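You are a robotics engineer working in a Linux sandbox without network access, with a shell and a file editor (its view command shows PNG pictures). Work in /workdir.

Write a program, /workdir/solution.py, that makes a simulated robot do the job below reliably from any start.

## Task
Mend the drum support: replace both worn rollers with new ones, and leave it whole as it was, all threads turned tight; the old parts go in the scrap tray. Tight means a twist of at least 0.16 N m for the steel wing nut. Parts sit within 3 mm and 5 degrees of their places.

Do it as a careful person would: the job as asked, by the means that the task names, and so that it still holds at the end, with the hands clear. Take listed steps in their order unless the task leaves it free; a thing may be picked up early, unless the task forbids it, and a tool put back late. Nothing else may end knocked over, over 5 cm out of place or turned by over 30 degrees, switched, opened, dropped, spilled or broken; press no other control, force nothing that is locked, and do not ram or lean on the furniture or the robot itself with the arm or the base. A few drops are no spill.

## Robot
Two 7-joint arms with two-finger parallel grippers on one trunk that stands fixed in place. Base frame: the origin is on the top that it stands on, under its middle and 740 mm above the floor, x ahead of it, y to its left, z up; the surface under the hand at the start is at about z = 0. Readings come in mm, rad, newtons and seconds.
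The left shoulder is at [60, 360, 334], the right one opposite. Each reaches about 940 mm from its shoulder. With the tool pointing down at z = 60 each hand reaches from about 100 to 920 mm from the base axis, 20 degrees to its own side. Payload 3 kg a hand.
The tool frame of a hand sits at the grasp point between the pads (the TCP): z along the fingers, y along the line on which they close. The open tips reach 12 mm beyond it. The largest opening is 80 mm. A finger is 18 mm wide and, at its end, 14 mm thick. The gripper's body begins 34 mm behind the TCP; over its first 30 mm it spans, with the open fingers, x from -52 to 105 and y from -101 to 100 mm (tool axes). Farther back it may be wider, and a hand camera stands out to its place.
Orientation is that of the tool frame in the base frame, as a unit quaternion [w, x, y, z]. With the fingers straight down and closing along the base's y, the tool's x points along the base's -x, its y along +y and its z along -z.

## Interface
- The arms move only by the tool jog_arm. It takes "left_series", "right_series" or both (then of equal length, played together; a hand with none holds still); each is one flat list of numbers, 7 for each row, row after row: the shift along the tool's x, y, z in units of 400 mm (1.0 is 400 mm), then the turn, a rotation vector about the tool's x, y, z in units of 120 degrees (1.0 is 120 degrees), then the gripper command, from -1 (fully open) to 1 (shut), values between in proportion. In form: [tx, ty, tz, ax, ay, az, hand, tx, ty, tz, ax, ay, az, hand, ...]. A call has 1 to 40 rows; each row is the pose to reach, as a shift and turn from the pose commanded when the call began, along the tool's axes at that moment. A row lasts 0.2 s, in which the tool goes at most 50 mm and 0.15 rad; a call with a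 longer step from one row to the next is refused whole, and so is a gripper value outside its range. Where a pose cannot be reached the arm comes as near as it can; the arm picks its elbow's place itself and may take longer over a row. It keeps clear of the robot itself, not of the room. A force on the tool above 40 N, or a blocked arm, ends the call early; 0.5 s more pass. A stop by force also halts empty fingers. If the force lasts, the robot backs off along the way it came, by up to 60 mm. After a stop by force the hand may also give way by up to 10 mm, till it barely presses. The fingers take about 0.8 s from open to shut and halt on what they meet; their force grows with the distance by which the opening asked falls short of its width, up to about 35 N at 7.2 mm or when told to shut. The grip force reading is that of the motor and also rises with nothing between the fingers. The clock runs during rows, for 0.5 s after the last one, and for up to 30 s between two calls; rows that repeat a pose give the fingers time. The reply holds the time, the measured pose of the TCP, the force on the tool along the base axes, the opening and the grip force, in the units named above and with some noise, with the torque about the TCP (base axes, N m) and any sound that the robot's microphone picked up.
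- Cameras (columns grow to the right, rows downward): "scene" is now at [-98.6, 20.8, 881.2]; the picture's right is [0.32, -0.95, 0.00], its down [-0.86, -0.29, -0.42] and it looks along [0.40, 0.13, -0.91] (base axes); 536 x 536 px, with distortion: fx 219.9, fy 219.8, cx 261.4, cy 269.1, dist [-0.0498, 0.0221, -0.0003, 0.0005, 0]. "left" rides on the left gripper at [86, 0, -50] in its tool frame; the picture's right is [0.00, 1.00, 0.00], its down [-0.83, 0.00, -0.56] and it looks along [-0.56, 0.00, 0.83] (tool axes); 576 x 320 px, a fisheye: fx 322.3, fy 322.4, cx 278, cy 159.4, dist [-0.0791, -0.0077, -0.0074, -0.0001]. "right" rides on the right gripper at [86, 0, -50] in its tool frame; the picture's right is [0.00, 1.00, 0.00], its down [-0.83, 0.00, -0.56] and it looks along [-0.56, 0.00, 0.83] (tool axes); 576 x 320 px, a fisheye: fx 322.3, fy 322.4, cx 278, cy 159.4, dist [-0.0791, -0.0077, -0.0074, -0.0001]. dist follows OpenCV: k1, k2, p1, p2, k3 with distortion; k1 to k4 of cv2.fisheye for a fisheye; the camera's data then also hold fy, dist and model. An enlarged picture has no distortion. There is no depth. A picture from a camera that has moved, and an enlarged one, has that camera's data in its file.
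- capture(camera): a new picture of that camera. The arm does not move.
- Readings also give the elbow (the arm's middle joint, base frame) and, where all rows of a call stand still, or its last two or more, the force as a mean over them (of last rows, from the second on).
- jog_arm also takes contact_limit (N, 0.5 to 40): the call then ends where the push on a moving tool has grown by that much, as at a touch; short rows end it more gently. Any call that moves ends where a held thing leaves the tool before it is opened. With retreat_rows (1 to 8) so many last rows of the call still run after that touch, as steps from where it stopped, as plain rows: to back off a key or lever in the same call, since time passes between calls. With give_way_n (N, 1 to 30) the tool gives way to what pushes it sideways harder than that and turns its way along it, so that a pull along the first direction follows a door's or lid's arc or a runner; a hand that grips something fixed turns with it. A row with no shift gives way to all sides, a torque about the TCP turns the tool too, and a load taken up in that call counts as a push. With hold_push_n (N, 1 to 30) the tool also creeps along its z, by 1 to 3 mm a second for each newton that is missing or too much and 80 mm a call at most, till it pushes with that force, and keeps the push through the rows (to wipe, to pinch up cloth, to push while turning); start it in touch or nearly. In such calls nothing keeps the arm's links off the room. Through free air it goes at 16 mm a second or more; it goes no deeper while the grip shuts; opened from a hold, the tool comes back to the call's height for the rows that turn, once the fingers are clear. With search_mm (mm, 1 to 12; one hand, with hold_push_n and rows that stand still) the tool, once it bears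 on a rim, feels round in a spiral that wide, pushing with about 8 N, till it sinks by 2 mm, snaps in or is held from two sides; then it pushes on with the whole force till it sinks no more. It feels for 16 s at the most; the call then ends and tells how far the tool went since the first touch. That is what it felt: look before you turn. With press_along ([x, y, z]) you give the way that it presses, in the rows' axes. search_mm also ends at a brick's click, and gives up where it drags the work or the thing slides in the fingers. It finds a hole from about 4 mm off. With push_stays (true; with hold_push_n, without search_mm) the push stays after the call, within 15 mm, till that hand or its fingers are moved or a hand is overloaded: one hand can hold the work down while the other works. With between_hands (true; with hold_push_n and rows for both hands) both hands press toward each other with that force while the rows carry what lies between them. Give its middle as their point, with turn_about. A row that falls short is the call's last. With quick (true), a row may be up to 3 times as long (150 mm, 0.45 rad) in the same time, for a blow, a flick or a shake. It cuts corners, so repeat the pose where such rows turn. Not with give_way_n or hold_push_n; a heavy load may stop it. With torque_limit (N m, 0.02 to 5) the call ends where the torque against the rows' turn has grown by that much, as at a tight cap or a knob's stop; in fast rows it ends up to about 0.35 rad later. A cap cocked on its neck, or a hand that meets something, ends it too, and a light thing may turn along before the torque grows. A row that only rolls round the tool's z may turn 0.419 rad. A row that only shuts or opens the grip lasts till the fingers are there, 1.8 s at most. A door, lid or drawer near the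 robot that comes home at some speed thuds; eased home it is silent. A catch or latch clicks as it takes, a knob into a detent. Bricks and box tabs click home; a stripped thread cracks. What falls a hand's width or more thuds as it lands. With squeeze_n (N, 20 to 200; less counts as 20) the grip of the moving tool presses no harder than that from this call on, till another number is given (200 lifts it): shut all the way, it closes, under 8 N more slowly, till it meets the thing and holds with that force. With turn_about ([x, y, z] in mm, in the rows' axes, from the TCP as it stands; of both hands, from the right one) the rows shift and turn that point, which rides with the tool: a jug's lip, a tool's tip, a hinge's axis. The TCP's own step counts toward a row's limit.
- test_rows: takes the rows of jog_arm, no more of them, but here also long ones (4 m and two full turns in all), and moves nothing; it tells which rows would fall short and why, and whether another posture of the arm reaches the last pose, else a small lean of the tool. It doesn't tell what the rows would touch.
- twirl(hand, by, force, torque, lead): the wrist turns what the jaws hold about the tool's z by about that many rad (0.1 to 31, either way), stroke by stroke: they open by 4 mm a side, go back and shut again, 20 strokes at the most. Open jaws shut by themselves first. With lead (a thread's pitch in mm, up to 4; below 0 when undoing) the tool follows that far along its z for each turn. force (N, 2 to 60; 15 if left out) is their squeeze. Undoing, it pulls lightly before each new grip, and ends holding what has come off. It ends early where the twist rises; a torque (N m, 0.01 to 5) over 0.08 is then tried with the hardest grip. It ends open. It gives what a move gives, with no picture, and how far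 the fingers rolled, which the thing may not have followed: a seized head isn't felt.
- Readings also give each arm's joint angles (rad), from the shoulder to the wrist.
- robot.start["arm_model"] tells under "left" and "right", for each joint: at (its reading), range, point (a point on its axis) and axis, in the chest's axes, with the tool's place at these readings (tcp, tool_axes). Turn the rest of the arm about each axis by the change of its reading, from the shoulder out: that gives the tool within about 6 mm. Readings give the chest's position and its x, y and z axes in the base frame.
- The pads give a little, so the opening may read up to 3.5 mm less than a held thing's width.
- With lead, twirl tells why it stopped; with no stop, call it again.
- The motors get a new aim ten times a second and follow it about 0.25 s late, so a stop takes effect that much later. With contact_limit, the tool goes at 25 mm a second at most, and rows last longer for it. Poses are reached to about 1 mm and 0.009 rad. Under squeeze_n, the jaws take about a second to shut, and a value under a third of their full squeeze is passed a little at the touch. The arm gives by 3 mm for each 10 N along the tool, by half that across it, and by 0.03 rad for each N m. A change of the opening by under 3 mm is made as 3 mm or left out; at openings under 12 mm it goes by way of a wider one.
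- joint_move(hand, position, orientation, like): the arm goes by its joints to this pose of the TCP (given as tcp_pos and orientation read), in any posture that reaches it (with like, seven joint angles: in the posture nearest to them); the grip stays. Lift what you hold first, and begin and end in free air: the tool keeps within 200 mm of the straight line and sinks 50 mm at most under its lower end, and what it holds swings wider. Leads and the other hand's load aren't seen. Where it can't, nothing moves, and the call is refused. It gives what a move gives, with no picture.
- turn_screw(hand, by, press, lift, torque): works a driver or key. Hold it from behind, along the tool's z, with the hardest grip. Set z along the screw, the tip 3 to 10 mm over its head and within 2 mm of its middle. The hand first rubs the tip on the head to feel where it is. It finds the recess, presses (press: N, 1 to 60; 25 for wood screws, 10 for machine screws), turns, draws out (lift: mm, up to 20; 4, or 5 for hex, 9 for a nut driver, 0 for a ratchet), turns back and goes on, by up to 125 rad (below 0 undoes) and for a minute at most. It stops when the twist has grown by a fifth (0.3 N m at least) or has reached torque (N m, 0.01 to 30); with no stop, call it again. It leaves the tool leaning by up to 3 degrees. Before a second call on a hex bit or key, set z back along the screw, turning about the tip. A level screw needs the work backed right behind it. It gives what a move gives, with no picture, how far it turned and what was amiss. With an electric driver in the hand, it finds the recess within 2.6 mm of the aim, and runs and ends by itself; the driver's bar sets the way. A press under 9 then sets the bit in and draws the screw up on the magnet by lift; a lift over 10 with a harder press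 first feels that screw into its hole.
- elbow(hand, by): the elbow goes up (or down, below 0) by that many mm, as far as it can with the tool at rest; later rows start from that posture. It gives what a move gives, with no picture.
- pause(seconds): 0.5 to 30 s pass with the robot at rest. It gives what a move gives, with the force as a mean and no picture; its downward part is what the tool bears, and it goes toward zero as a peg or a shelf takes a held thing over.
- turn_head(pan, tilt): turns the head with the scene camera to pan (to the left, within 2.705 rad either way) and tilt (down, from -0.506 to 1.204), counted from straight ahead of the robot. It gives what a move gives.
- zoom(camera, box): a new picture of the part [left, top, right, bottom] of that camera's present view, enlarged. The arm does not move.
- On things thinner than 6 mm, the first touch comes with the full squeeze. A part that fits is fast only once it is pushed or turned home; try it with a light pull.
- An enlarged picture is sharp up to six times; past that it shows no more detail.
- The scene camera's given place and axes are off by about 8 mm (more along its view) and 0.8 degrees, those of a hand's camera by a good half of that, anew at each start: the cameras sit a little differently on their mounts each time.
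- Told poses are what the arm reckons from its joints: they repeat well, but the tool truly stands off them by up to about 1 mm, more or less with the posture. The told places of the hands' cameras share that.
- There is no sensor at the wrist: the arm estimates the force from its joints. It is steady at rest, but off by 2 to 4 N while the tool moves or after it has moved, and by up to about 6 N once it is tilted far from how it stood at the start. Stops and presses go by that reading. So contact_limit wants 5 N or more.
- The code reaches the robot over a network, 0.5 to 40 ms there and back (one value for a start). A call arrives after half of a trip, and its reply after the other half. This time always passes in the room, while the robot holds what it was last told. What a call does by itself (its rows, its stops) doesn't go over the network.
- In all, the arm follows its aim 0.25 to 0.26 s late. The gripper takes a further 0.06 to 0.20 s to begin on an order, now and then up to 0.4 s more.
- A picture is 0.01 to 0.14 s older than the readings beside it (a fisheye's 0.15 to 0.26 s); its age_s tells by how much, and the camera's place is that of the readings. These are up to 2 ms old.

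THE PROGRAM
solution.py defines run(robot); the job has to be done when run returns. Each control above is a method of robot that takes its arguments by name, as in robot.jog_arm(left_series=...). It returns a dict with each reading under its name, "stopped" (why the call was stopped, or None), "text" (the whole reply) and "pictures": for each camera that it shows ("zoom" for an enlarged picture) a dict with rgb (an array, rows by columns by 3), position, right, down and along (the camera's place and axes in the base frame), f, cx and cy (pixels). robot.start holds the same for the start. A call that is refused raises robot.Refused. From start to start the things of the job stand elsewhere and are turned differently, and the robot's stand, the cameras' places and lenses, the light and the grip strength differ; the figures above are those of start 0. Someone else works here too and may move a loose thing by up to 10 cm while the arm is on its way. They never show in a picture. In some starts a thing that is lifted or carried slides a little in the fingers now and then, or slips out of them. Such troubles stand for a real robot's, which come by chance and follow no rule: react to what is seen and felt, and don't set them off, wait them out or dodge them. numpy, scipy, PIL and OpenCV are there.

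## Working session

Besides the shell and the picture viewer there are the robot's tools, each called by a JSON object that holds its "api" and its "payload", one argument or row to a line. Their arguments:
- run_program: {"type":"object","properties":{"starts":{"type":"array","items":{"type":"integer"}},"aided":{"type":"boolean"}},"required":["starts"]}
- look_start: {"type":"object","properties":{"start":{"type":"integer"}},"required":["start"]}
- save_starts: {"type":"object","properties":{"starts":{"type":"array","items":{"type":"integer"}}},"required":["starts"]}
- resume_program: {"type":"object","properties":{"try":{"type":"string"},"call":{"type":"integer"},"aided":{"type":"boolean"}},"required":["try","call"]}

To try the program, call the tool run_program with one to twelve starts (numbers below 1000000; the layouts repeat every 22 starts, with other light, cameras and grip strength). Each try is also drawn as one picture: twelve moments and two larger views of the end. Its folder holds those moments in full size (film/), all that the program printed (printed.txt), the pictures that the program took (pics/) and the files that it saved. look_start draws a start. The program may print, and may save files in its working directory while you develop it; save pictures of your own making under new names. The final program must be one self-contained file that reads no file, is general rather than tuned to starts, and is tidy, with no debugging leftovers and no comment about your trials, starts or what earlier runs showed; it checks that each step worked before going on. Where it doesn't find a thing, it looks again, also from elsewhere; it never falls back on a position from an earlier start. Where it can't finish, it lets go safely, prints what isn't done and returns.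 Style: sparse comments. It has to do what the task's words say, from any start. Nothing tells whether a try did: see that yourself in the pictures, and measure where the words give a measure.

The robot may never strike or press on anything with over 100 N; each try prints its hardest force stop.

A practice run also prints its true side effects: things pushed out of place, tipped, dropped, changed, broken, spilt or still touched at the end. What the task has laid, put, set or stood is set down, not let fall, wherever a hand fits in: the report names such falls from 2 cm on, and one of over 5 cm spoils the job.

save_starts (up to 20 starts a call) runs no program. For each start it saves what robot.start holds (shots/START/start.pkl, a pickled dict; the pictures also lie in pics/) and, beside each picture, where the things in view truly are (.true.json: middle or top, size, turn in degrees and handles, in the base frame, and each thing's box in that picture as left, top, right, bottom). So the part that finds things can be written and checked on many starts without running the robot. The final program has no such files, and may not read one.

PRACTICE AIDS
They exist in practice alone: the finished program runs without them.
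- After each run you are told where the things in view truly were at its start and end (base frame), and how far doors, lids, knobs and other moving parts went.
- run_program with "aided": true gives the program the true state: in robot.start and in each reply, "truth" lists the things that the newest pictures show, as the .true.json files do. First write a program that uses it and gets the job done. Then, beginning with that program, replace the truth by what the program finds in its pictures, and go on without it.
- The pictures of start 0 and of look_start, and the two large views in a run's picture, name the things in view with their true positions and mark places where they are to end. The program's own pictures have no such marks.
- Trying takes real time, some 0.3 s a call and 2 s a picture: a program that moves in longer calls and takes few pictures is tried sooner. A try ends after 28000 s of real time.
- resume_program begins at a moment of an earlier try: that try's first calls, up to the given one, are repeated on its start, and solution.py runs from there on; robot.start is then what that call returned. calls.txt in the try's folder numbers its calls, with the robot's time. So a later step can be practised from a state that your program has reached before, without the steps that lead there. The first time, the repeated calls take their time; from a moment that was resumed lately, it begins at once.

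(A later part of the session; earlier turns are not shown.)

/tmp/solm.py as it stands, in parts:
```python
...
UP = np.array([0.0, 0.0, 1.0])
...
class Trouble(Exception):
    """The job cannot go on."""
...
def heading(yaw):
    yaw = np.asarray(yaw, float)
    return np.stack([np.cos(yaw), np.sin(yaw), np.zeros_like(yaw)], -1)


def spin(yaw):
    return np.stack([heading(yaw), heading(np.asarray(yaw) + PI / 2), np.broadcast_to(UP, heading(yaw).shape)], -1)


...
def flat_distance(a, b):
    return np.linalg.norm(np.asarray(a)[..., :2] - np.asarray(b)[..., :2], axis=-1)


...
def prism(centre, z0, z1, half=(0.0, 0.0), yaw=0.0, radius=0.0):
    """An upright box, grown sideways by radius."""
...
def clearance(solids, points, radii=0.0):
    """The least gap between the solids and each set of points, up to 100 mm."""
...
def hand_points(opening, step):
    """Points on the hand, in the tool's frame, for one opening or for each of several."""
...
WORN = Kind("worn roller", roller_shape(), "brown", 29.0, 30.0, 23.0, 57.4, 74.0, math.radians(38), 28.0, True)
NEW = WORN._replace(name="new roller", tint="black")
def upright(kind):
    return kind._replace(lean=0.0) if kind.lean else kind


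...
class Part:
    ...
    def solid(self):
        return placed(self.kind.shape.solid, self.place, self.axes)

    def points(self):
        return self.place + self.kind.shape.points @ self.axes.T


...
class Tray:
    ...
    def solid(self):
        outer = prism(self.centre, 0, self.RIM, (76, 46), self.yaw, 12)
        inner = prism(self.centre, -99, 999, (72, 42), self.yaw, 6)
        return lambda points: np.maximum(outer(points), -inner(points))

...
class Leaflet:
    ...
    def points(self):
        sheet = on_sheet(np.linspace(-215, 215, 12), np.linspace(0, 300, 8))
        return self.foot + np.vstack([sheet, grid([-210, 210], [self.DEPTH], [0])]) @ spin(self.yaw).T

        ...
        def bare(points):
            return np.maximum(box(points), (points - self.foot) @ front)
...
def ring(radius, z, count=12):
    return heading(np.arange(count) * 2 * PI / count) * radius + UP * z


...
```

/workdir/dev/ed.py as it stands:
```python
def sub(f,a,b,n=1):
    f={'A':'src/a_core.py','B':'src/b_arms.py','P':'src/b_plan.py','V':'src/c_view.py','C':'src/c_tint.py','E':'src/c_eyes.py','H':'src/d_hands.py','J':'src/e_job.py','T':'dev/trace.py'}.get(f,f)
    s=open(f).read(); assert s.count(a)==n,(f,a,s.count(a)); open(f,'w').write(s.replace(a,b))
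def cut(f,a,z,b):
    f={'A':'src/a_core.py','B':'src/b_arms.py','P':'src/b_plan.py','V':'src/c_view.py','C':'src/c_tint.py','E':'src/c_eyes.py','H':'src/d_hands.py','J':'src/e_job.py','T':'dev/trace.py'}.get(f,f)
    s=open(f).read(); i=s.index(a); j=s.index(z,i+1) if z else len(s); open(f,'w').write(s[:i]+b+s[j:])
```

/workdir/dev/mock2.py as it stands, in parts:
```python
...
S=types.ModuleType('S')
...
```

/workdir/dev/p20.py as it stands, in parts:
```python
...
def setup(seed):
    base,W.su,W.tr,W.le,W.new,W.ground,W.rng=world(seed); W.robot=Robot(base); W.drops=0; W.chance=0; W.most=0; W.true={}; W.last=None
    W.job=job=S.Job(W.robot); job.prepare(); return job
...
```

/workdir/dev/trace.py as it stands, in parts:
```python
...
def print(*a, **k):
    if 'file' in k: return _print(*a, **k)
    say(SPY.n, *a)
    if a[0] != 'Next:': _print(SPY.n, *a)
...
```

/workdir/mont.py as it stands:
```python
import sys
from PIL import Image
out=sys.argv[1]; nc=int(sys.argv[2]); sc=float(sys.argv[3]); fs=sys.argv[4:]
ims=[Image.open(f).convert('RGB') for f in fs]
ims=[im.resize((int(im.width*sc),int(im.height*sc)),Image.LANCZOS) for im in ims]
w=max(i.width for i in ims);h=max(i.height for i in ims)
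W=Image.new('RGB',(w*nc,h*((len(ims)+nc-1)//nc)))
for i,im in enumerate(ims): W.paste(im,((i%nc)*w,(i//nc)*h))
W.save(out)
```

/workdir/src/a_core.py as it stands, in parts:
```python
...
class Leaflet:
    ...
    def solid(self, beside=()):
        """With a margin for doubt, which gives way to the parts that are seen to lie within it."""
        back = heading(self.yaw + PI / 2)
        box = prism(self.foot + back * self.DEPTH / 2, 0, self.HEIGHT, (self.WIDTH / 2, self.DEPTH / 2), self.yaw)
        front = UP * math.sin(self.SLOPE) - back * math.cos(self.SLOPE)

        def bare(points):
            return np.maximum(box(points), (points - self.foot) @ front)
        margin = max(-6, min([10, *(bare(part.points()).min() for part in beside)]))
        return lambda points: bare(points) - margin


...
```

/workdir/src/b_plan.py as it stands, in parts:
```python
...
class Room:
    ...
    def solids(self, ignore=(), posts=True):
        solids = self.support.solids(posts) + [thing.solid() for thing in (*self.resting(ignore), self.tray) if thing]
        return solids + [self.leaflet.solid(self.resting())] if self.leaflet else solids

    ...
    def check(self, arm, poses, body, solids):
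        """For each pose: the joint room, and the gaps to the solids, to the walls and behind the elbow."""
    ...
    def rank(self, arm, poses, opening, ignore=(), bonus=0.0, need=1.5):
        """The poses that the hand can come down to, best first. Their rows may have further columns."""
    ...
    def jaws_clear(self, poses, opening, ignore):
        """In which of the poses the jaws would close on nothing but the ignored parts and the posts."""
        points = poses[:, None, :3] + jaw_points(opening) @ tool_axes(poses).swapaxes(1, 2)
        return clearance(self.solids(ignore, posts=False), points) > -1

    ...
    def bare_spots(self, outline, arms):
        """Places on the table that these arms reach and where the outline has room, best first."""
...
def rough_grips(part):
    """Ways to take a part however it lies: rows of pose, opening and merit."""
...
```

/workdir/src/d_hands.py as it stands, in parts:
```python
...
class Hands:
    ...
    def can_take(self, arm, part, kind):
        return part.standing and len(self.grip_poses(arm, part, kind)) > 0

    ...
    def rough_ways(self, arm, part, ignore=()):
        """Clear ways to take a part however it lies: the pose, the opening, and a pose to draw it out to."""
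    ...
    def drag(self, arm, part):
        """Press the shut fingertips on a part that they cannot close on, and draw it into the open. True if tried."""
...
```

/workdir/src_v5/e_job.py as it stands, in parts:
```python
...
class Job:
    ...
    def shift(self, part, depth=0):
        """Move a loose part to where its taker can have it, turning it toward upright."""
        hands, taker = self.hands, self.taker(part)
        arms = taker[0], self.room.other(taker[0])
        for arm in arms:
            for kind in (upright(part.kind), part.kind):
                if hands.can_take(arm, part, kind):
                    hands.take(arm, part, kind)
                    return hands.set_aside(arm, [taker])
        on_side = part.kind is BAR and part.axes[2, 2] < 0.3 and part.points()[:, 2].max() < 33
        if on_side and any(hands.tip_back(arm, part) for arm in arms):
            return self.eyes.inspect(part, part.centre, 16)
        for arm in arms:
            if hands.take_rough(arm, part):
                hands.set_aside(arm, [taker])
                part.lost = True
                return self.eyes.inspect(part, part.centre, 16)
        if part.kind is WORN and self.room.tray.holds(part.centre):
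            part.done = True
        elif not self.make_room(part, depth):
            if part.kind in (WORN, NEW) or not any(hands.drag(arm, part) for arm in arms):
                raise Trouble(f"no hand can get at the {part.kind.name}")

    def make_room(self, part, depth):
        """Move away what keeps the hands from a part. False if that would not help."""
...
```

```bash
cd /workdir; python dev/rep.py 056 | grep -v "test " | cut -c1-200 | head -150
```

```text
== runs/056_start29 {'cal': 0.71, 'tray': 0.55, 'spot': 0.53, 'held': 0.47, 'whole': 0.58} 
    swing 23 right 80 -> 8 elbow [197.0, -140.0, 533.0] pose [413.6, 246.7, 160.2, 2.5, 0.0] j [1.0, 0.7, 0.1, 1.6, -0.0, 0.9, -1.4]
    REFUSED 123 joint_move it found no way there; nothing moved
    CORNER 124 wing nut tray [514.0, 347.0, 36.0]
    127 Setback: cornered
    127 Next: find the wing nut
    FLIP 130 left [0.1, -0.1, 0.1, 2.6, 0.0, 0.7, 1.4] [-2.5, 0.1, 2.6, 2.6, -0.1, 0.7, 1.5] [501.4, 303.7, 200.0, 1.3, 0.0] [501.2, 303.6, 200.2, 1.3, 0.0] clock: 204.2 left
    UNWIND 137 left [584.5, 304.2, 400.0, -0.1, 0.0] [0.0, -0.1, 0.1, 2.0, 0.0, 1.2, -0.0]
    inspect 154 True [513.6, 347.7, 11.0] tilt 0 err [-0.4, 0.7, -0.0] true tilt 0 post None
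    CORNER 225 wing nut leaflet [437.0, -33.0, 50.0]
    228 Setback: cornered
    228 Next: find the wing nut
    inspect 262 True [432.7, -29.1, 11.0] tilt 0 err [-0.3, 0.9, -0.0] true tilt 0 post None
    CORNER 275 tie bar support [436.0, 150.0, 22.0]
    278 Setback: cornered
    278 Next: find the tie bar
    FLIP 295 left [0.3, -0.0, 0.2, 2.5, -0.0, 0.7, -3.3] [0.3, -0.0, 0.2, 2.5, -0.0, 0.7, -3.3] [471.1, 121.8, 200.0, -3.8, 0.0] [470.8, 121.7, 200.3, -3.8, 0.0] clock: 500.0
    inspect 308 True [429.9, 156.7, 7.0] tilt 139 err [-8.1, 8.7, -10.0] true tilt 40 post None
    308 Next: stand the tie bar on the table
    DRAG 318 True left
    318 Next: find the tie bar
    inspect 342 True [463.7, 116.6, 10.0] tilt 0 err [-0.3, 0.6, 0.0] true tilt 0 post None
    CORNER 367 sleeve tray [648.0, 286.0, 36.0]
    370 Setback: cornered
    370 Next: find the sleeve
    inspect 397 True [648.3, 286.0, 9.0] tilt 0 err [-0.7, 1.0, 0.0] true tilt 0 post None
    CORNER 408 worn roller support [324.0, 260.0, 22.0]
    411 Setback: cornered
    411 Next: find the worn roller
    swing 415 left 51 -> 157 elbow [53.0, 525.0, 616.0] pose [367.7, 247.5, 200.4, -3.4, 0.0] j [1.1, -0.7, -0.9, 2.9, -0.7, 0.8, -2.6]
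    swing 416 left 157 -> 46 elbow [15.0, 426.0, 651.0] pose [367.7, 247.5, 200.3, -3.4, 0.0] j [0.6, -0.5, -0.3, 2.9, -0.2, 0.7, -2.9]
    swing 425 left 48 -> 113 elbow [-80.0, 314.0, 626.0] pose [319.3, 206.4, 199.7, 0.9, 0.0] j [0.0, -0.7, 0.6, 3.0, 0.5, 0.8, 1.1]
    inspect 441 True [323.9, 261.1, 15.0] tilt 0 err [-0.1, 0.1, 0.0] true tilt 0 post None
    swing 547 left 105 -> 42 elbow [158.0, 270.0, 633.0] pose [185.9, -36.7, 134.7, 0.1, 0.7] j [0.3, 0.2, 0.8, 2.5, 0.6, 0.9, 0.7]
    swing 572 left 86 -> 17 elbow [76.0, 295.0, 654.0] pose [134.2, 59.8, 135.0, -0.2, 0.7] j [0.4, -0.1, 0.7, 2.7, 0.7, 1.0, 0.4]
    FLIP 586 left [-0.2, -0.1, 0.1, 2.8, 0.0, 0.4, -0.9] [2.4, 0.1, -2.4, 2.8, 0.2, 0.4, -1.0] [440.0, 384.0, 135.0, -0.8, 0.0] [439.7, 383.9, 134.9, -0.8, 0.0] clock: 946.1 
    inspect 642 True [440.1, 383.4, 9.0] tilt 0 err [-0.9, 0.4, 0.0] true tilt 0 post None
    DRAG 670 True left
    670 Next: find the tie bar
    inspect 691 True [444.8, 96.9, 10.0] tilt 0 err [-0.2, 0.9, 0.0] true tilt 0 post None
    stop 698 stopped in row 7 (left hand): the held thing left the tool; the commanded pose is now the measured one
    698 Setback: the tie bar slipped out of the left hand
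    700 Next: find the tie bar
    inspect 721 True [442.6, 92.0, 10.0] tilt 0 err [-0.4, 1.0, 0.0] true tilt 0 post None
    DRAG 729 True left
    729 Next: find the tie bar
    inspect 749 True [474.4, 122.5, 10.0] tilt 0 err [-0.6, 0.5, 0.0] true tilt 0 post None
    DRAG 757 True left
    757 Next: find the tie bar
    inspect 778 True [443.8, 91.2, 10.0] tilt 0 err [-0.2, 0.2, 0.0] true tilt 0 post None
    DRAG 787 True left
    787 Next: find the tie bar
    inspect 813 True [425.3, 71.9, 10.0] tilt 0 err [0.3, 0.9, 0.0] true tilt 0 post None
    inspect 848 True [423.7, 448.1, 10.0] tilt 0 err [-0.3, 1.1, 0.0] true tilt 0 post None
    stop 859 stopped in row 8 (left hand): the held thing left the tool; the commanded pose is now the measured one
    859 Setback: the tie bar slipped out of the left hand
    861 Next: find the tie bar
    inspect 890 True [421.9, 450.0, 10.0] tilt 0 err [-0.1, 1.0, 0.0] true tilt 0 post None
    inspect 935 True [439.9, 384.0, 11.0] tilt 0 err [-0.1, 1.0, -0.0] true tilt 0 post None
    swing 1012 left 19 -> 106 elbow [138.0, 441.0, 641.0] pose [453.9, 277.8, 142.1, -0.6, -0.4] j [-1.6, 0.2, 1.6, 2.9, -0.7, 0.0, -0.0]
    swing 1014 left 86 -> 147 elbow [83.0, 502.0, 627.0] pose [436.6, 389.8, 133.9, -0.8, -0.3] j [-2.0, 0.4, 1.6, 2.9, -0.5, 0.2, -0.7]
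    swing 1015 left 147 -> 60 elbow [103.0, 421.0, 652.0] pose [436.8, 389.9, 134.1, -0.8, -0.3] j [-2.2, 0.2, 2.1, 2.9, 0.6, 0.2, -1.5]
    swing 1017 left 60 -> 139 elbow [198.0, 493.0, 598.0] pose [437.3, 389.0, 51.9, -0.8, -0.4] j [-1.1, 0.5, 1.0, 2.8, 0.8, -0.1, -1.8]
    swing 1021 left 151 -> 56 elbow [104.0, 417.0, 653.0] pose [436.9, 389.0, 134.7, -0.8, -0.4] j [-2.2, 0.2, 2.1, 2.9, 0.6, 0.2, -1.5]
    UNWIND 1026 left [584.5, 401.1, 399.7, 0.1, -0.0] [-0.1, -0.1, 0.1, 2.0, 0.0, 1.2, -0.0]
    inspect 1037 True [441.9, 383.5, 11.0] tilt 0 err [-0.1, 0.5, -0.0] true tilt 0 post None
== runs/056_start36 {'cal': 0.67, 'tray': 0.58, 'spot': 0.6, 'held': 0.54, 'whole': 0.63} MOVED [(301, 'drum support leaflet', [3.0, -1.0, 0.0])]
    swing 42 right 34 -> 99 elbow [22.0, -468.0, 640.0] pose [455.2, -272.7, 499.4, 0.2, -0.0] j [0.9, -0.6, -0.5, 2.1, -0.3, 1.5, 0.3]
    CORNER 143 wing nut support [264.0, 262.0, 22.0]
    146 Setback: cornered
    146 Next: find the wing nut
    inspect 171 True [260.3, 256.7, 11.0] tilt 0 err [-0.7, -0.3, -0.0] true tilt 0 post None
    CORNER 236 wing nut leaflet [511.0, 236.0, 50.0]
    239 Setback: cornered
    239 Next: find the wing nut
    swing 242 right 1 -> 87 elbow [19.0, -457.0, 643.0] pose [455.8, -271.4, 501.0, 0.2, 0.0] j [0.8, -0.5, -0.5, 2.1, -0.2, 1.5, 0.2]
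    FLIP 252 left [0.3, -0.1, -0.1, 2.6, -0.0, 0.7, -1.7] [-2.3, 0.1, 2.4, 2.6, -0.1, 0.7, -1.6] [495.2, 287.5, 200.0, -1.9, 0.0] [495.5, 288.2, 199.2, -1.9, 0.0] clock: 436.
    UNWIND 259 left [519.7, 96.3, 399.1, -0.5, 0.0] [0.4, -0.1, 0.1, 2.0, 0.0, 1.2, -0.0]
    FLIP 265 left [0.4, 0.1, -0.2, 2.6, 0.0, 0.5, -0.1] [-2.2, -0.1, 2.4, 2.6, 0.2, 0.5, -0.2] [505.2, 270.7, 135.0, -0.3, 0.0] [505.4, 270.7, 135.9, -0.3, -0.0] clock: 473.6
    UNWIND 272 left [519.7, 95.4, 399.1, -0.5, -0.0] [0.5, -0.1, 0.0, 2.0, -0.0, 1.2, -0.0]
    inspect 282 True [505.4, 270.5, 8.1] tilt 127 err [0.4, -0.5, 0.1] true tilt 127 post None
    282 Next: stand the wing nut on the table
    swing 284 left 3 -> 70 elbow [-26.0, 417.0, 644.0] pose [435.1, 416.1, 317.5, 0.9, 0.0] j [0.3, -0.5, -0.4, 2.6, -0.2, 1.1, 0.9]
    lower 303 -3.0
    inspect 319 True [202.0, 97.3, 10.6] tilt 97 err [-1.0, -1.7, 0.6] true tilt 90 post None
    319 Next: stand the wing nut on the table
    swing 331 right 15 -> 99 elbow [189.0, -199.0, 588.0] pose [200.0, 73.7, 53.2, 1.8, -0.3] j [0.6, 0.5, 0.7, 2.5, 1.2, -0.1, -1.7]
    swing 332 right 99 -> 161 elbow [251.0, -189.0, 536.0] pose [199.7, 73.7, 14.4, 1.8, -0.3] j [0.5, 0.7, 0.9, 2.5, 1.1, -0.3, -1.8]
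    lower 332 -2.7
    swing 335 right 126 -> 13 elbow [96.0, -258.0, 642.0] pose [199.6, 73.7, 135.0, 1.8, -0.3] j [0.9, 0.1, 0.4, 2.7, 0.9, 0.2, -1.3]
    inspect 350 True [196.9, 77.8, 11.0] tilt 0 err [-0.1, -0.2, -0.0] true tilt 0 post None
    CORNER 381 sleeve support [400.0, 222.0, 22.0]
    384 Setback: cornered
    384 Next: find the sleeve
    inspect 413 True [399.8, 222.1, 9.0] tilt 0 err [-0.2, 0.1, 0.0] true tilt 0 post None
    CORNER 427 sleeve leaflet [511.0, 285.0, 50.0]
    430 Setback: cornered
    430 Next: find the sleeve
    swing 433 right 3 -> 86 elbow [18.0, -456.0, 643.0] pose [455.1, -271.7, 500.1, 0.2, 0.0] j [0.8, -0.5, -0.4, 2.1, -0.2, 1.5, 0.2]
    FLIP 453 left [0.2, -0.0, -0.1, 2.7, -0.0, 0.5, -2.2] [0.2, -0.0, -0.1, 2.7, -0.0, 0.5, -2.2] [468.1, 323.0, 135.0, -2.3, 0.0] [468.2, 323.0, 133.8, -2.3, 0.0] clock: 790
    inspect 459 True [514.3, 285.4, 9.0] tilt 0 err [0.3, -0.6, 0.0] true tilt 0 post None
    stop 489 stopped in row 10 (right hand): the held thing left the tool; the commanded pose is now the measured one
    489 Setback: the worn roller is slipping out of the right hand
    492 Next: find the worn roller
    swing 496 right 87 -> 10 elbow [162.0, -187.0, 592.0] pose [354.1, 203.3, 200.0, 3.6, -0.0] j [1.0, 0.4, 0.1, 1.9, -0.1, 0.9, -2.5]
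    inspect 518 True [313.9, 180.3, 42.9] tilt 0 err [-1.1, -0.7, -0.1] true tilt 0 post 1
    CORNER 527 worn roller leaflet [486.0, 63.0, 50.0]
    530 Setback: cornered
    530 Next: find the worn roller
    inspect 556 True [479.4, 66.6, 20.5] tilt 22 err [-0.6, -0.4, 0.5] true tilt 22 post None
    556 Next: stand the worn roller on the table
    swing 577 left 69 -> 8 elbow [98.0, 274.0, 647.0] pose [169.5, -47.1, 134.9, 0.4, 0.4] j [0.6, 0.0, 0.6, 2.6, 0.7, 0.6, 1.0]
    inspect 594 True [169.1, -48.7, 15.0] tilt 0 err [1.1, -0.7, 0.0] true tilt 0 post None
    swing 624 left 9 -> 69 elbow [167.0, 227.0, 612.0] pose [169.1, -48.7, 61.3, -2.8, 0.0] j [0.6, 0.3, 0.6, 2.6, -0.6, 0.3, -1.1]
    swing 629 left 78 -> 10 elbow [93.0, 276.0, 648.0] pose [169.5, -48.8, 134.5, -2.8, 0.0] j [0.4, 0.0, 0.9, 2.7, -0.1, 0.5, -1.4]
    swing 684 right 10 -> 166 elbow [283.0, -150.0, 446.0] pose [313.9, 181.4, 135.1, 1.9, 0.7] j [0.5, 1.1, 1.1, 1.5, -1.1, 1.9, -0.2]
    swing 694 right 164 -> 225 elbow [335.0, -254.0, 474.0] pose [367.6, 174.1, 159.3, 2.3, 0.3] j [0.1, 1.0, 1.3, 1.8, -1.2, 1.4, -0.6]
    swing 695 right 225 -> 30 elbow [184.0, -182.0, 578.0] pose [367.5, 174.4, 159.1, 2.3, 0.3] j [0.9, 0.5, 0.3, 1.9, -0.4, 0.9, -0.9]
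    inspect 727 True [232.2, 160.3, 9.0] tilt 0 err [-0.8, -0.7, 0.0] true tilt 0 post None
    inspect 776 True [232.0, 160.0, 9.0] tilt 0 err [-0.0, -1.0, 0.0] true tilt 0 post None
    inspect 846 True [275.2, 61.1, 11.0] tilt 0 err [-0.8, 0.1, -0.0] true tilt 0 post None
    swing 931 right 89 -> 10 elbow [156.0, -180.0, 589.0] pose [313.7, 180.4, 134.9, 2.0, 0.0] j [1.0, 0.4, 0.1, 2.0, -0.1, 0.7, -0.8]
    swing 988 right 2 -> 73 elbow [226.0, -99.0, 440.0] pose [315.0, 360.1, 134.5, 1.7, 0.0] j [0.8, 1.0, 0.6, 1.1, -0.6, 1.1, -0.2]
== runs/056_start39 {'cal': 0.66, 'tray': 0.65, 'spot': 0.7, 'held': 0.63} 
    swing 26 right 105 -> 21 elbow [209.0, -142.0, 526.0] pose [407.1, 245.4, 135.3, 4.0, 0.0] j [0.9, 0.7, 0.2, 1.6, -0.1, 0.9, -2.9]
    stop 122 stopped in row 5 (left hand): the held thing left the tool; the commanded pose is now the measured one
    122 Setback: the wing nut slipped out of the left hand
    122 Next: find the wing nut
    inspect 150 True [289.1, 283.8, 10.7] tilt 90 err [0.1, -1.2, 0.7] true tilt 90 post None
    150 Next: stand the wing nut on the table
    stop 159 stopped in row 4 (left hand): the held thing left the tool; the commanded pose is now the measured one
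    159 Setback: the wing nut slipped out of the left hand
    161 Next: find the wing nut
    swing 164 left 8 -> 97 elbow [16.0, 475.0, 636.0] pose [363.0, 262.9, 200.4, -3.4, -0.0] j [0.8, -0.6, -0.6, 2.9, -0.5, 0.8, -2.8]
    swing 174 left 52 -> 128 elbow [-70.0, 285.0, 624.0] pose [340.1, 222.1, 200.1, 1.3, -0.0] j [-0.2, -0.6, 0.7, 2.9, 0.6, 0.8, 1.3]
    swing 175 left 128 -> 24 elbow [-27.0, 376.0, 648.0] pose [340.0, 222.1, 200.0, 1.3, -0.0] j [0.3, -0.5, 0.2, 3.0, 0.1, 0.7, 1.7]
    inspect 191 True [286.9, 276.9, 10.9] tilt 89 err [-0.1, -1.1, 0.9] true tilt 90 post None
    191 Next: stand the wing nut on the table
    stop 200 stopped in row 6 (left hand): the held thing left the tool; the commanded pose is now the measured one
    200 Setback: the wing nut slipped out of the left hand
    202 Next: find the wing nut
    swing 211 left 21 -> 116 elbow [-83.0, 312.0, 623.0] pose [318.0, 207.2, 200.2, 0.9, -0.0] j [0.0, -0.7, 0.6, 3.0, 0.5, 0.8, 1.0]
    swing 217 left 8 -> 72 elbow [-8.0, 444.0, 642.0] pose [369.7, 305.6, 199.6, -1.9, -0.0] j [0.5, -0.6, -0.5, 3.0, -0.3, 0.7, -1.4]
    inspect 233 True [293.4, 287.0, 11.0] tilt 0 err [-0.6, -1.0, -0.0] true tilt 0 post None
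    FLIP 301 left [0.7, -0.0, 0.1, 2.7, 0.0, 0.5, -2.7] [0.7, -0.0, 0.1, 2.7, 0.0, 0.5, -2.7] [373.3, 89.8, 135.0, -3.4, 0.0] [373.4, 89.7, 135.3, -3.4, -0.0] clock: 556.2 le
    CORNER 303 wing nut support [373.0, 90.0, 22.0]
    306 Setback: cornered
    306 Next: find the wing nut
    FLIP 309 left [0.6, -0.1, 0.1, 2.5, 0.0, 0.7, -2.8] [-1.9, 0.1, 2.5, 2.5, -0.1, 0.7, -2.7] [416.5, 77.0, 200.0, -3.4, 0.0] [416.5, 76.8, 200.0, -3.4, -0.0] clock: 570.3 l
    UNWIND 318 left [392.4, -47.5, 400.1, -0.9, -0.0] [0.8, -0.1, 0.1, 2.0, 0.0, 1.2, -0.0]
```

```bash
cd /workdir; tail -60 runs/056_start39/trace.txt | cut -c1-200; ls runs/056_start39/pics | tail -12
```

```text
  CORNER 485 worn roller leaflet [551.0, 183.0, 50.0]
488 Setback: cornered
488 Next: find the worn roller
  examine 499 3 [531.0, 192.0, 20.0] credit 1.02 [547.0, 184.0, 19.0] tilt 20
  examine 499 3 [531.0, 155.0, 20.0] credit 1.01 [547.0, 184.0, 19.0] tilt 20
  examine 499 2 [383.0, 139.0, 49.0] credit 0.01 [375.0, 142.0, 32.0] tilt 18
  examine 499 1 [653.0, 432.0, 20.0] credit 0.07 [650.0, 416.0, 32.0] tilt 83
  examine 499 1 [552.0, 336.0, 20.0] credit 0.14 [561.0, 326.0, 22.0] tilt 48
  examine 499 3 [573.0, 293.0, 20.0] credit 0.04 [571.0, 293.0, 30.0] tilt 48
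  examine 511 3 [547.0, 184.0, 19.0] credit 1.54 [547.0, 184.0, 20.0] tilt 20
  inspect 511 True [547.3, 184.2, 19.5] tilt 20 err [-0.7, -0.8, 0.5] true tilt 20 post None
511 Next: stand the worn roller on the table
  closed 517 left [546.38, 185.21, 23.26, -0.8, -0.35] 57.7
  lower 525 0.1
  examine 542 3 [136.0, -96.0, 15.0] credit 1.84 [136.0, -96.0, 15.0] tilt 0
  inspect 542 True [135.7, -96.1, 15.0] tilt 0 err [-0.3, -1.1, 0.0] true tilt 0 post None
542 Next: take off the worn roller
  closed 547 left [280.53, 116.33, 51.0, 0.5, 0.66] 56.2
  lower 557 0.2
560 Next: put the worn roller in the scrap tray
  spot 567 True 0.72 0.98 [135.7, -95.9, 15.0] tilt 0 err [-0.3, -0.9, 0.0] true tilt 0
  spot 569 True 0.75 0.96 [135.8, -95.9, 15.0] tilt 0 err [-0.2, -0.9, 0.0] true tilt 0
  closed 572 left [135.75, -95.86, 23.0, -0.03, 0.0] 55.8
  tray 578 True 0.69 [651.0, 351.2] 29.2
  held 579 0.66 [0.4, -0.0, 0.7] [621.3, 333.7, 127.7] tilt 0 err [-0.7, 0.7, -0.3] true tilt 0
  lower 581 0.3
584 Next: put the worn roller in the scrap tray
  spot 587 True 0.74 0.95 [519.1, 447.6, 15.0] tilt 0 err [-0.9, -0.4, 0.0] true tilt 0
  spot 589 True 0.75 0.98 [519.4, 447.4, 15.0] tilt 0 err [-0.6, -0.6, 0.0] true tilt 0
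  closed 592 left [519.43, 447.37, 23.0, -0.16, 0.0] 56.9
  tray 596 True 0.67 [652.0, 351.7] 29.2
  held 597 0.65 [-0.4, 0.1, -0.4] [680.3, 367.9, 126.6] tilt 0 err [0.3, 0.9, 0.6] true tilt 0
  lower 599 -0.1
602 Next: fit the new roller
  spot 607 True 0.75 0.82 [236.7, 17.3, 15.0] tilt 0 err [-1.3, -0.7, 0.0] true tilt 0
  spot 609 True 0.72 0.77 [236.7, 17.7, 15.0] tilt 0 err [-1.3, -0.3, 0.0] true tilt 0
  closed 612 left [235.91, 15.84, 23.0, -1.99, 0.66] 56.6
  held 618 0.63 [-1.4, -0.1, 0.3] [405.8, 242.3, 127.4] tilt 0 err [-0.2, -0.7, -0.6] true tilt 0
  lower 620 0.3
623 Next: fit the new roller
  spot 627 True 0.7 0.9 [223.0, 230.9, 15.0] tilt 0 err [-1.0, -1.1, 0.0] true tilt 0
  spot 629 True 0.73 0.86 [223.0, 231.1, 15.0] tilt 0 err [-1.0, -0.9, 0.0] true tilt 0
  closed 632 left [224.97, 231.34, 23.0, 0.11, 0.66] 56.6
  held 636 0.69 [-2.3, 0.0, -0.2] [278.4, 115.3, 126.7] tilt 0 err [-0.6, 0.3, 0.7] true tilt 0
  lower 640 30.1
  stop 641 stopped in row 3 (left hand): it sank and bears again, or is held from two sides; the commanded pose is now the measured one
  lower 643 0.2
646 Next: fit the sleeve
653 Setback: the jaws missed the sleeve
655 Next: find the sleeve
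  examine 668 2 [643.0, 197.0, 10.0] credit 1.36 [637.0, 199.0, 8.0] tilt 1
  examine 668 2 [632.0, 187.0, 10.0] credit 1.36 [637.0, 199.0, 8.0] tilt 1
  examine 668 2 [621.0, 197.0, 10.0] credit 1.37 [637.0, 199.0, 8.0] tilt 1
  examine 681 3 [637.0, 199.0, 8.0] credit 2.02 [638.0, 200.0, 9.0] tilt 0
  inspect 681 True [637.6, 200.3, 9.0] tilt 0 err [-0.4, -1.7, 0.0] true tilt 0 post None
681 Next: fit the sleeve
  DRAG 681 False left
  DRAG 681 False right
681 Stopped: no hand can get at the sleeve.
681 Not done: fit the sleeve; fit the sleeve; fit the tie bar; fit the wing nut; fit the wing nut; check the work
712_left.json
712_left.png
716_left.json
716_left.png
723_left.json
723_left.png
727_zoom.json
727_zoom.png
731_zoom.json
731_zoom.png
736_zoom.json
736_zoom.png
```

```bash
cd /workdir; sed -n '/CORNER 39/,/CORNER 485/p' runs/056_start39/trace.txt | grep -v examine | cut -c1-200; sed -n 644,660p runs/056_start39/calls.txt; cd runs/056_start39/pics; python /workdir/mont.py /tmp/m.png 3 1 712_left.png 716_left.png 723_left.png 727_zoom.png 731_zoom.png 736_zoom.png; cat /workdir/dev/p20.py
```

```text
  CORNER 399 sleeve tray [648.0, 270.0, 36.0]
402 Setback: cornered
402 Next: find the sleeve
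  inspect 432 True [648.4, 270.1, 9.0] tilt 0 err [-0.6, -0.9, 0.0] true tilt 0 post None
432 Next: take off the sleeve
  closed 438 left [278.78, 115.38, 73.0, -0.68, 0.0] 20.3
  CORNER 444 sleeve tray [699.0, 298.0, 36.0]
447 Setback: cornered
447 Next: find the sleeve
  inspect 472 True [710.9, 284.8, 9.0] tilt 0 err [-0.1, -1.2, 0.0] true tilt 0 post None
472 Next: take off the worn roller
  closed 479 left [404.03, 242.29, 51.0, -2.91, 0.66] 57.3
  CORNER 485 worn roller leaflet [551.0, 183.0, 50.0]
644 1146.0 s jog_arm
645 1147.2 s jog_arm
646 1148.1 s jog_arm
647 1149.0 s test_rows
648 1151.1 s jog_arm
649 1153.3 s jog_arm
650 1155.2 s jog_arm
651 1157.3 s jog_arm
652 1158.5 s jog_arm
653 1159.6 s jog_arm
654 1159.6 s test_rows
655 1162.7 s jog_arm
656 1163.1 s test_rows
657 1164.6 s jog_arm
658 1164.6 s capture
659 1165.0 s test_rows
660 1167.1 s jog_arm
import sys; sys.path.insert(0,'/workdir/dev')
from mock2 import *
def setup(seed):
    base,W.su,W.tr,W.le,W.new,W.ground,W.rng=world(seed); W.robot=Robot(base); W.drops=0; W.chance=0; W.most=0; W.true={}; W.last=None
    W.job=job=S.Job(W.robot); job.prepare(); return job
if __name__=='__main__':
    job=setup(7); room=job.room
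    room.parts=[job.worn[0]]; p=job.worn[0]; p.post=None
    le=room.leaflet; print(le.foot,le.yaw,(np.array([397,-134,0])-le.foot)@S.spin(le.yaw))
    for ang in (0,0.3,-0.3):
        p.axes=S.spin(le.yaw+ang)@S.rotation([0,0.45,0]); p.place=np.array([397,-134,21])-p.axes@p.kind.shape.middle
        print('gap',S.clearance([le.solid()],p.points()),p.points()[:,2].min())
        rows=S.rough_grips(p)
        for arm in room.arms:
            r,g=room.check(arm,rows,S.hand_points(rows[:,5],9),room.solids())
            print(arm.name,len(rows),(r>0.06).sum(),np.sort(g[r>.06])[-5:].round(1),len(room.rank(arm,rows,rows[:,5],(),rows[:,6])),len(list(job.hands.rough_ways(arm,p))))
```

View /tmp/m.png

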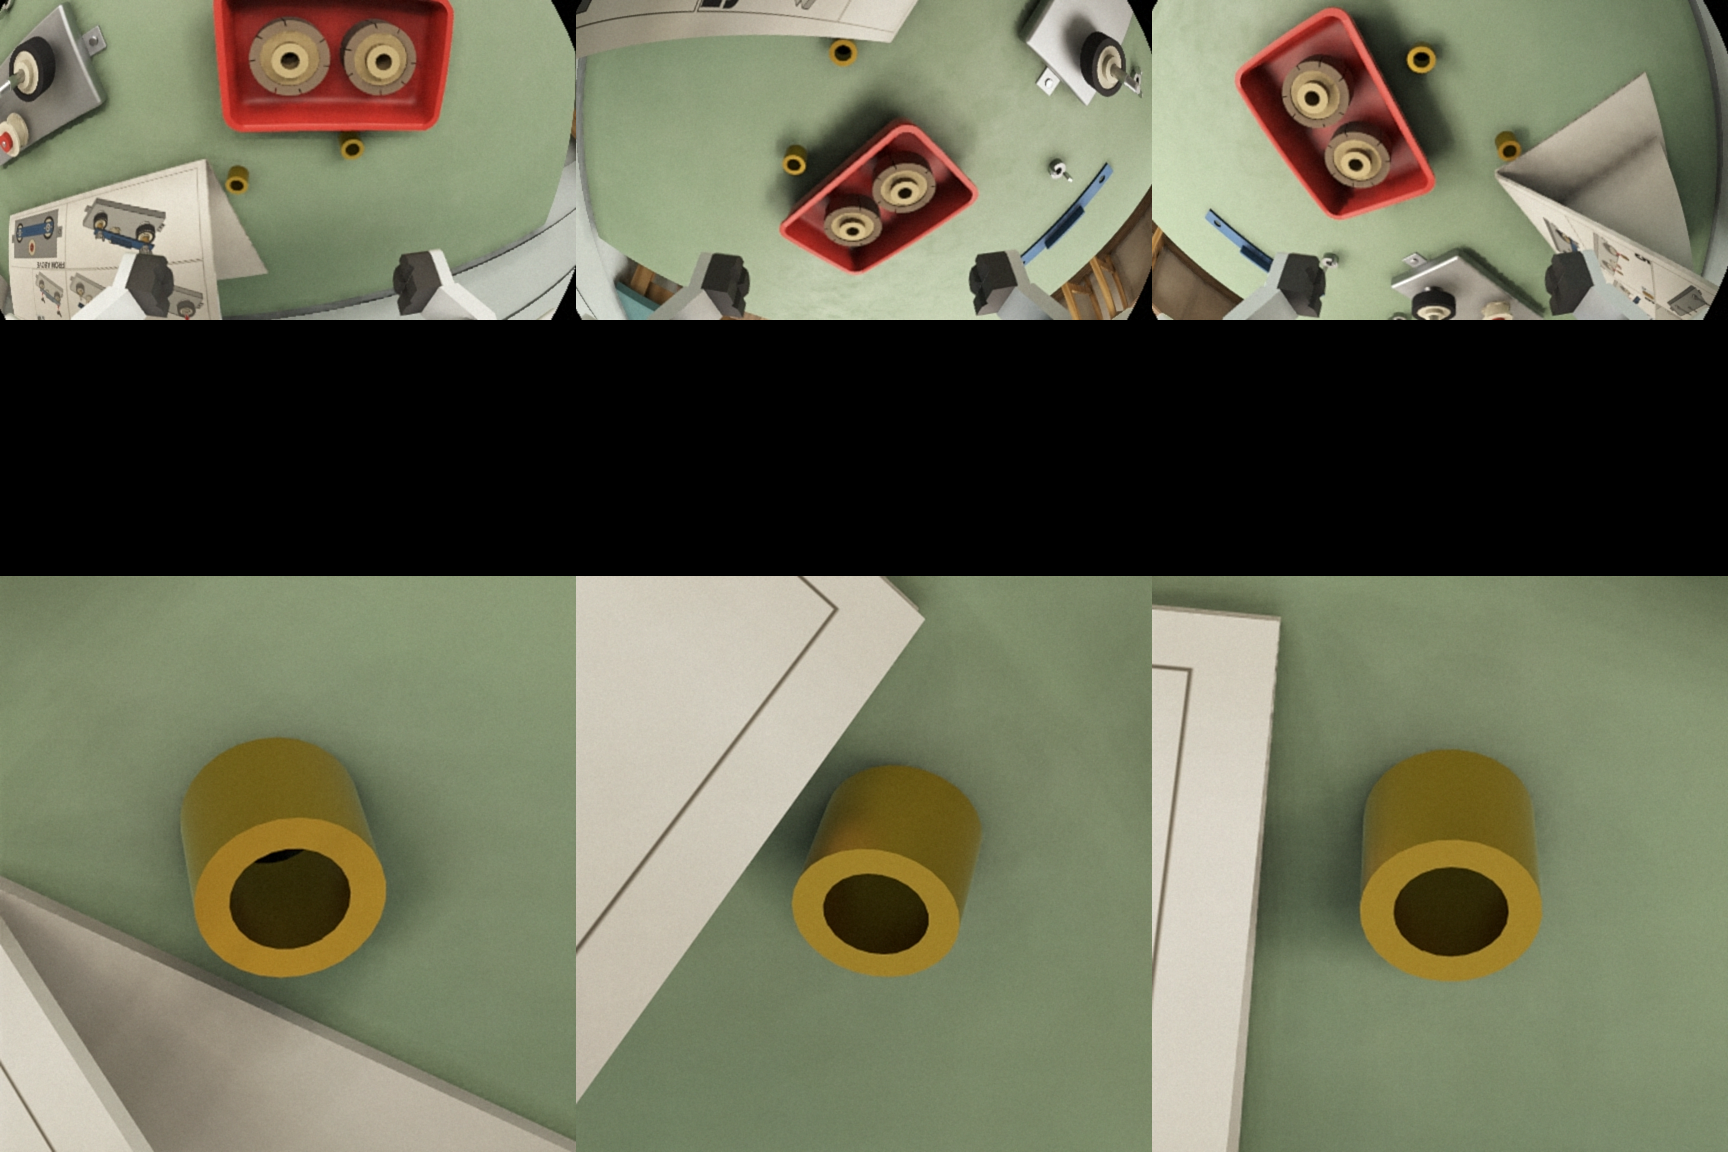

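```bash
cd /workdir; grep locate runs/056_start39/trace.txt | tail -8; cat > dev/p25.py <<'EOF'
import sys; sys.path.insert(0,'/workdir/dev')
from p20 import *
with contextlib.redirect_stdout(io.StringIO()): job=setup(17)
room=job.room; le=room.leaflet; print(le.foot,np.degrees(le.yaw))
p=S.Part(S.SLEEVE,(637.6,200.3,0)); q=S.Part(S.SLEEVE,(711,285,0))
room.parts=[p,q,S.Part(S.WORN,(622,333,4)),S.Part(S.WORN,(681,368,4))]
for dx in (0,4,8):
    le.foot=le.foot-4*S.heading(le.yaw+np.pi/2)*(dx>0)
    print((p.centre-le.foot)@S.spin(le.yaw))
    rows=S.rough_grips(p); rows=rows[room.jaws_clear(rows,rows[:,5],[p])]
    for arm in room.arms:
        r,g=room.check(arm,rows,S.hand_points(rows[:,5],9),room.solids())
        ok=r>.06; o=np.argsort(-g[ok].min(1))[:5]
        print(arm.name,len(rows),ok.sum(),len(room.rank(arm,rows,rows[:,5],(),rows[:,6])),len(list(job.hands.rough_ways(arm,p))))
        print(np.round(np.c_[rows[ok][o],g[ok][o]],2))
EOF
python dev/p25.py
```

```text
  locate -table 0.97 [448.0, 53.0] 225
  locate black 1.0 [234.0, 19.0] 0
  locate black 0.83 [223.0, 236.0] 0
  locate blue 0.92 [342.0, 180.0] 224
  locate red 0.95 [642.0, 349.0] 29
  locate -table 0.97 [448.0, 51.0] 225
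  locate black 1.0 [234.0, 17.0] 0
  locate black 0.84 [223.0, 234.0] 0
[450.76419562  59.23580438   0.        ] -135.0
[-231.86031355   32.36541495    9.        ]
left 822 505 0 0
[[642.15 203.79  16.82   0.65   0.8   39.   -23.67  -2.98 100.   484.97]
 [642.15 203.79  16.82   0.65   0.8   29.   -23.67  -2.98 100.   484.97]
 [642.15 203.79  21.07   0.65   0.8   39.   -26.92  -2.98 100.   484.01]
 [642.15 203.79  21.07   0.65   0.8   29.   -26.92  -2.98 100.   484.01]
 [643.84 205.09  18.29   0.65   0.8   29.   -33.92  -3.3  100.   485.15]]
right 822 150 0 0
[[ 6.4113e+02  2.0176e+02  1.9320e+01  3.5300e+00  3.0000e-01  2.9000e+01
  -3.1870e+01 -6.5350e+01  1.0000e+02  4.9793e+02]
 [ 6.4113e+02  2.0176e+02  1.9320e+01  3.5300e+00  3.0000e-01  3.9000e+01
  -3.1870e+01 -6.5350e+01  1.0000e+02  4.9793e+02]
 [ 6.4004e+02  2.0131e+02  2.3140e+01  3.5300e+00  3.0000e-01  2.9000e+01
  -3.9870e+01 -6.5430e+01  1.0000e+02  4.9721e+02]
 [ 6.4004e+02  2.0131e+02  2.3140e+01  3.5300e+00  3.0000e-01  3.9000e+01
  -3.9870e+01 -6.5430e+01  1.0000e+02  4.9721e+02]
 [ 6.4004e+02  2.0131e+02  1.6640e+01  3.5300e+00  3.0000e-01  2.9000e+01
  -3.6620e+01 -6.6210e+01  1.0000e+02  4.9801e+02]]
[-231.86031355   36.36541495    9.        ]
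left 822 505 0 0
[[642.15 203.79  21.07   0.65   0.8   29.   -26.92  -2.98 100.   484.01]
 [642.15 203.79  21.07   0.65   0.8   39.   -26.92  -2.98 100.   484.01]
 [642.15 203.79  16.82   0.65   0.8   39.   -23.67  -2.98 100.   484.97]
 [642.15 203.79  16.82   0.65   0.8   29.   -23.67  -2.98 100.   484.97]
 [643.84 205.09  16.82   0.65   0.8   29.   -30.67  -3.3  100.   485.48]]
right 822 150 0 0
[[ 6.4004e+02  2.0131e+02  2.3140e+01  3.5300e+00  3.0000e-01  2.9000e+01
  -3.9870e+01 -6.6690e+01  1.0000e+02  4.9721e+02]
 [ 6.4004e+02  2.0131e+02  2.3140e+01  3.5300e+00  3.0000e-01  3.9000e+01
  -3.9870e+01 -6.6690e+01  1.0000e+02  4.9721e+02]
 [ 6.4032e+02  2.0066e+02  1.6990e+01  3.2700e+00  6.0000e-01  2.9000e+01
  -2.9780e+01 -6.7360e+01  1.0000e+02  4.9642e+02]
 [ 6.4021e+02  2.0064e+02  2.3140e+01  3.2700e+00  3.0000e-01  2.9000e+01
  -3.9830e+01 -6.7900e+01  1.0000e+02  4.9828e+02]
 [ 6.4032e+02  2.0066e+02  1.8800e+01  3.2700e+00  6.0000e-01  2.9000e+01
  -3.3030e+01 -6.7920e+01  1.0000e+02  4.9616e+02]]
[-231.86031355   40.36541495    9.        ]
left 822 505 0 0
[[642.15 203.79  21.07   0.65   0.8   29.   -26.92  -2.98 100.   484.01]
 [642.15 203.79  21.07   0.65   0.8   39.   -26.92  -2.98 100.   484.01]
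 [643.84 205.09  18.29   0.65   0.8   29.   -33.92  -3.3  100.   485.15]
 [643.84 205.09  18.29   0.65   0.8   39.   -33.92  -3.3  100.   485.15]
 [642.15 203.79  16.82   0.65   0.8   39.   -23.67  -3.55 100.   484.97]]
right 822 150 0 0
[[ 6.4032e+02  2.0066e+02  1.6990e+01  3.2700e+00  6.0000e-01  2.9000e+01
  -2.9780e+01 -6.7360e+01  1.0000e+02  4.9642e+02]
 [ 6.4032e+02  2.0066e+02  1.8800e+01  3.2700e+00  6.0000e-01  2.9000e+01
  -3.3030e+01 -6.7920e+01  1.0000e+02  4.9616e+02]
 [ 6.4021e+02  2.0064e+02  1.6640e+01  3.2700e+00  3.0000e-01  2.9000e+01
  -3.6580e+01 -6.8790e+01  1.0000e+02  4.9898e+02]
 [ 6.4120e+02  2.0077e+02  1.6360e+01  1.3000e-01 -3.5000e-01  2.9000e+01
  -2.8780e+01 -6.8840e+01  1.0000e+02  4.9845e+02]
 [ 6.4139e+02  2.0080e+02  1.6120e+01  3.2700e+00  3.0000e-01  2.9000e+01
  -2.8580e+01 -6.8850e+01  1.0000e+02  4.9921e+02]]
```

```bash
cd /workdir; PYTHONPATH=dev python - <<'EOF'
from ed import *
sub('A','''        """With a margin for doubt, which gives way to the parts that are seen to lie within it."""''','''        """With a margin for doubt, which gives way to the parts that lie within it or cannot be had otherwise."""''')
sub('A','''        margin = max(-6, min([10, *(bare(part.points()).min() for part in beside)]))
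''','''        gaps = [bare(part.points()).min() for part in beside]
        margin = max(-6, min([10, *(min(gap, -3) if part.hemmed_in and gap < 120 else gap
                                    for gap, part in zip(gaps, beside))]))
''')
EOF
sed -n '/def shift/,/def scrap/p' src/e_job.py >/dev/null
cat > dev/p26.py <<'EOF'
"""Upright parts shifted by up to 10 cm from where they usually stand: is there a plan to take them?"""
import sys; sys.path.insert(0,'/workdir/dev')
from p21 import *
def how_of(job,p,mounted):
    room,H,kind=job.room,job.hands,p.kind
    how='plain' if any(H.can_take(a,p,k) for a in room.arms for k in (S.upright(kind),kind)) else 'rough' if any(next(H.rough_ways(a,p),None) for a in room.arms) else 'strip' if mounted and any(next(H.rough_ways(a,p,mounted),None) for a in room.arms) else 'NONE'
    if how=='NONE' and not kind.lean:
        pl=p.place.copy()
        try: how='drag' if any(H.drag(a,p) for a in room.arms) else how
        except S.OutOfReach: how='dragfail'
        p.lost=False; p.place=pl
    return how
def study(seed,n=int(os.environ.get('N',40))):
    with contextlib.redirect_stdout(io.StringIO()): job=setup(seed)
    room,rng,out=job.room,np.random.default_rng(seed),[]
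    allparts=room.parts; spots=room.bare_spots(np.vstack([S.ring(25,10),10*UP]),[job.worker])[:10]
    for kind in (S.NEW,S.NUT,S.SLEEVE,S.WORN,S.BAR):
        mounted=[p for p in allparts if p.post is not None and p.kind.seat<kind.seat]
        things=dict(leaflet=[S.prism(room.leaflet.foot+96.5*S.heading(room.leaflet.yaw+np.pi/2),0,265,(210,96.5),room.leaflet.yaw)],tray=[S.prism(room.tray.centre,0,35,(76,46),room.tray.yaw,12)],support=room.support.solids()+[m.solid() for m in mounted],trunk=room.trunk)
        count=0
        while count<(n if kind is S.NEW else n//4):
            o=W.new[rng.integers(2)] if kind is S.NEW else spots[rng.integers(len(spots))]
            p=S.Part(kind,o+S.heading(rng.uniform(-3.2,3.2))*rng.uniform(40,100),room.support.yaw)
            g={k:float(S.clearance(v,p.points())) for k,v in things.items()}; hit=min(g,key=g.get)
            if g[hit]<5 or W.ground[S.flat_distance(W.ground,p.centre).argmin(),3]<30: continue
            count+=1; room.parts=mounted+[p]
            how=how_of(job,p,mounted)
            if how=='NONE':
                p.hemmed_in=True; how=how_of(job,p,mounted); how+='2'*(how!='NONE')
            rel=(p.centre-room.leaflet.foot)@S.spin(room.leaflet.yaw) if hit=='leaflet' else p.centre
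            out.append((seed,kind.name,round(g[hit]),hit,how,np.round(rel[:2]).tolist()))
    return out
if __name__=='__main__':
    import multiprocessing as mp
    with mp.Pool(2) as P: R=sum(P.map(study,[int(a) for a in sys.argv[1:]],1),[])
    C=collections.defaultdict(collections.Counter)
    for r in R: C[r[1]][r[4]]+=1
    for k in sorted(C): print(k,dict(C[k]))
    for r in R:
        if r[4] not in('plain','rough'): print(r[:6])
EOF
time timeout 560 python dev/p26.py $(seq 0 21)
```

```text
new roller {'plain': 879, 'rough': 1}
sleeve {'plain': 213, 'rough': 7}
tie bar {'plain': 171, 'rough': 38, 'drag': 11}
wing nut {'plain': 190, 'rough': 30}
worn roller {'plain': 220}
(3, 'tie bar', 61, 'trunk', 'drag', [97.0, -89.0])
(3, 'tie bar', 22, 'leaflet', 'drag', [-143.0, -36.0])
(5, 'tie bar', 5, 'support', 'drag', [383.0, 301.0])
(6, 'tie bar', 25, 'support', 'drag', [605.0, 285.0])
(6, 'tie bar', 11, 'support', 'drag', [619.0, 319.0])
(10, 'tie bar', 30, 'leaflet', 'drag', [-194.0, -47.0])
(13, 'tie bar', 74, 'trunk', 'drag', [118.0, -98.0])
(16, 'tie bar', 63, 'trunk', 'drag', [94.0, -96.0])
(19, 'tie bar', 65, 'trunk', 'drag', [96.0, -98.0])
(19, 'tie bar', 46, 'trunk', 'drag', [83.0, -78.0])
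(20, 'tie bar', 15, 'support', 'drag', [582.0, 305.0])
real	1m52.107s
user	3m13.508s
sys	0m21.240s
```

```bash
cd /workdir; PYTHONPATH=dev python - <<'EOF'
from ed import *
sub('A','''        gaps = [bare(part.points()).min() for part in beside]
        margin = max(-6, min([10, *(min(gap, -3) if part.hemmed_in and gap < 120 else gap
                                    for gap, part in zip(gaps, beside))]))
''','''        doubt = -3 if any(part.hemmed_in for part in beside) else 10
        margin = max(-6, min([doubt, *(bare(part.points()).min() for part in beside)]))
''')
sub('J','''        elif not self.make_room(part, depth):
            if part.kind in (WORN, NEW) or not any(hands.drag(arm, part) for arm in arms):
                raise Trouble(f"no hand can get at the {part.kind.name}")
''','''        elif not part.hemmed_in:
            part.hemmed_in = True
        elif not self.make_room(part, depth):
            if part.kind in (WORN, NEW) or not any(hands.drag(arm, part) for arm in arms):
                raise Trouble(f"no hand can get at the {part.kind.name}")
''')
EOF
sed -n '/def shift/,/def scrap/p' src/e_job.py
```

```text
    def shift(self, part, depth=0):
        """Move a loose part to where its taker can have it, turning it toward upright."""
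        hands, taker = self.hands, self.taker(part)
        arms = taker[0], self.room.other(taker[0])
        for arm in arms:
            for kind in (upright(part.kind), part.kind):
                if hands.can_take(arm, part, kind):
                    hands.take(arm, part, kind)
                    return hands.set_aside(arm, [taker])
        on_side = part.kind is BAR and part.axes[2, 2] < 0.3 and part.points()[:, 2].max() < 33
        if on_side and any(hands.tip_back(arm, part) for arm in arms):
            return self.eyes.inspect(part, part.centre, 16)
        for arm in arms:
            if hands.take_rough(arm, part):
                hands.set_aside(arm, [taker])
                part.lost = True
                return self.eyes.inspect(part, part.centre, 16)
        if part.kind is WORN and self.room.tray.holds(part.centre):
            part.done = True
        elif not part.hemmed_in:
            part.hemmed_in = True
        elif not self.make_room(part, depth):
            if part.kind in (WORN, NEW) or not any(hands.drag(arm, part) for arm in arms):
                raise Trouble(f"no hand can get at the {part.kind.name}")

    def make_room(self, part, depth):
        """Move away what keeps the hands from a part. False if that would not help."""
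        room = self.room
        near = [other for other in room.resting([part]) if other.solid()(part.points()).min() < 70]
        mounted = sorted(room.mounted(), key=lambda other: -other.place[2])
        groups = [[other] for other in near if other.post is None and depth < 2]
        if set(near) & set(mounted):
            groups.append(near + mounted)
        for group in groups:
            if any(next(self.hands.rough_ways(arm, part, group), None) for arm in room.arms):
                part.hemmed_in = True
                if len(group) > 1:
                    self.remove(mounted[0])
                else:
                    self.shift(group[0], depth + 1)
                return True
        return False

    def scrap(self, part):
```

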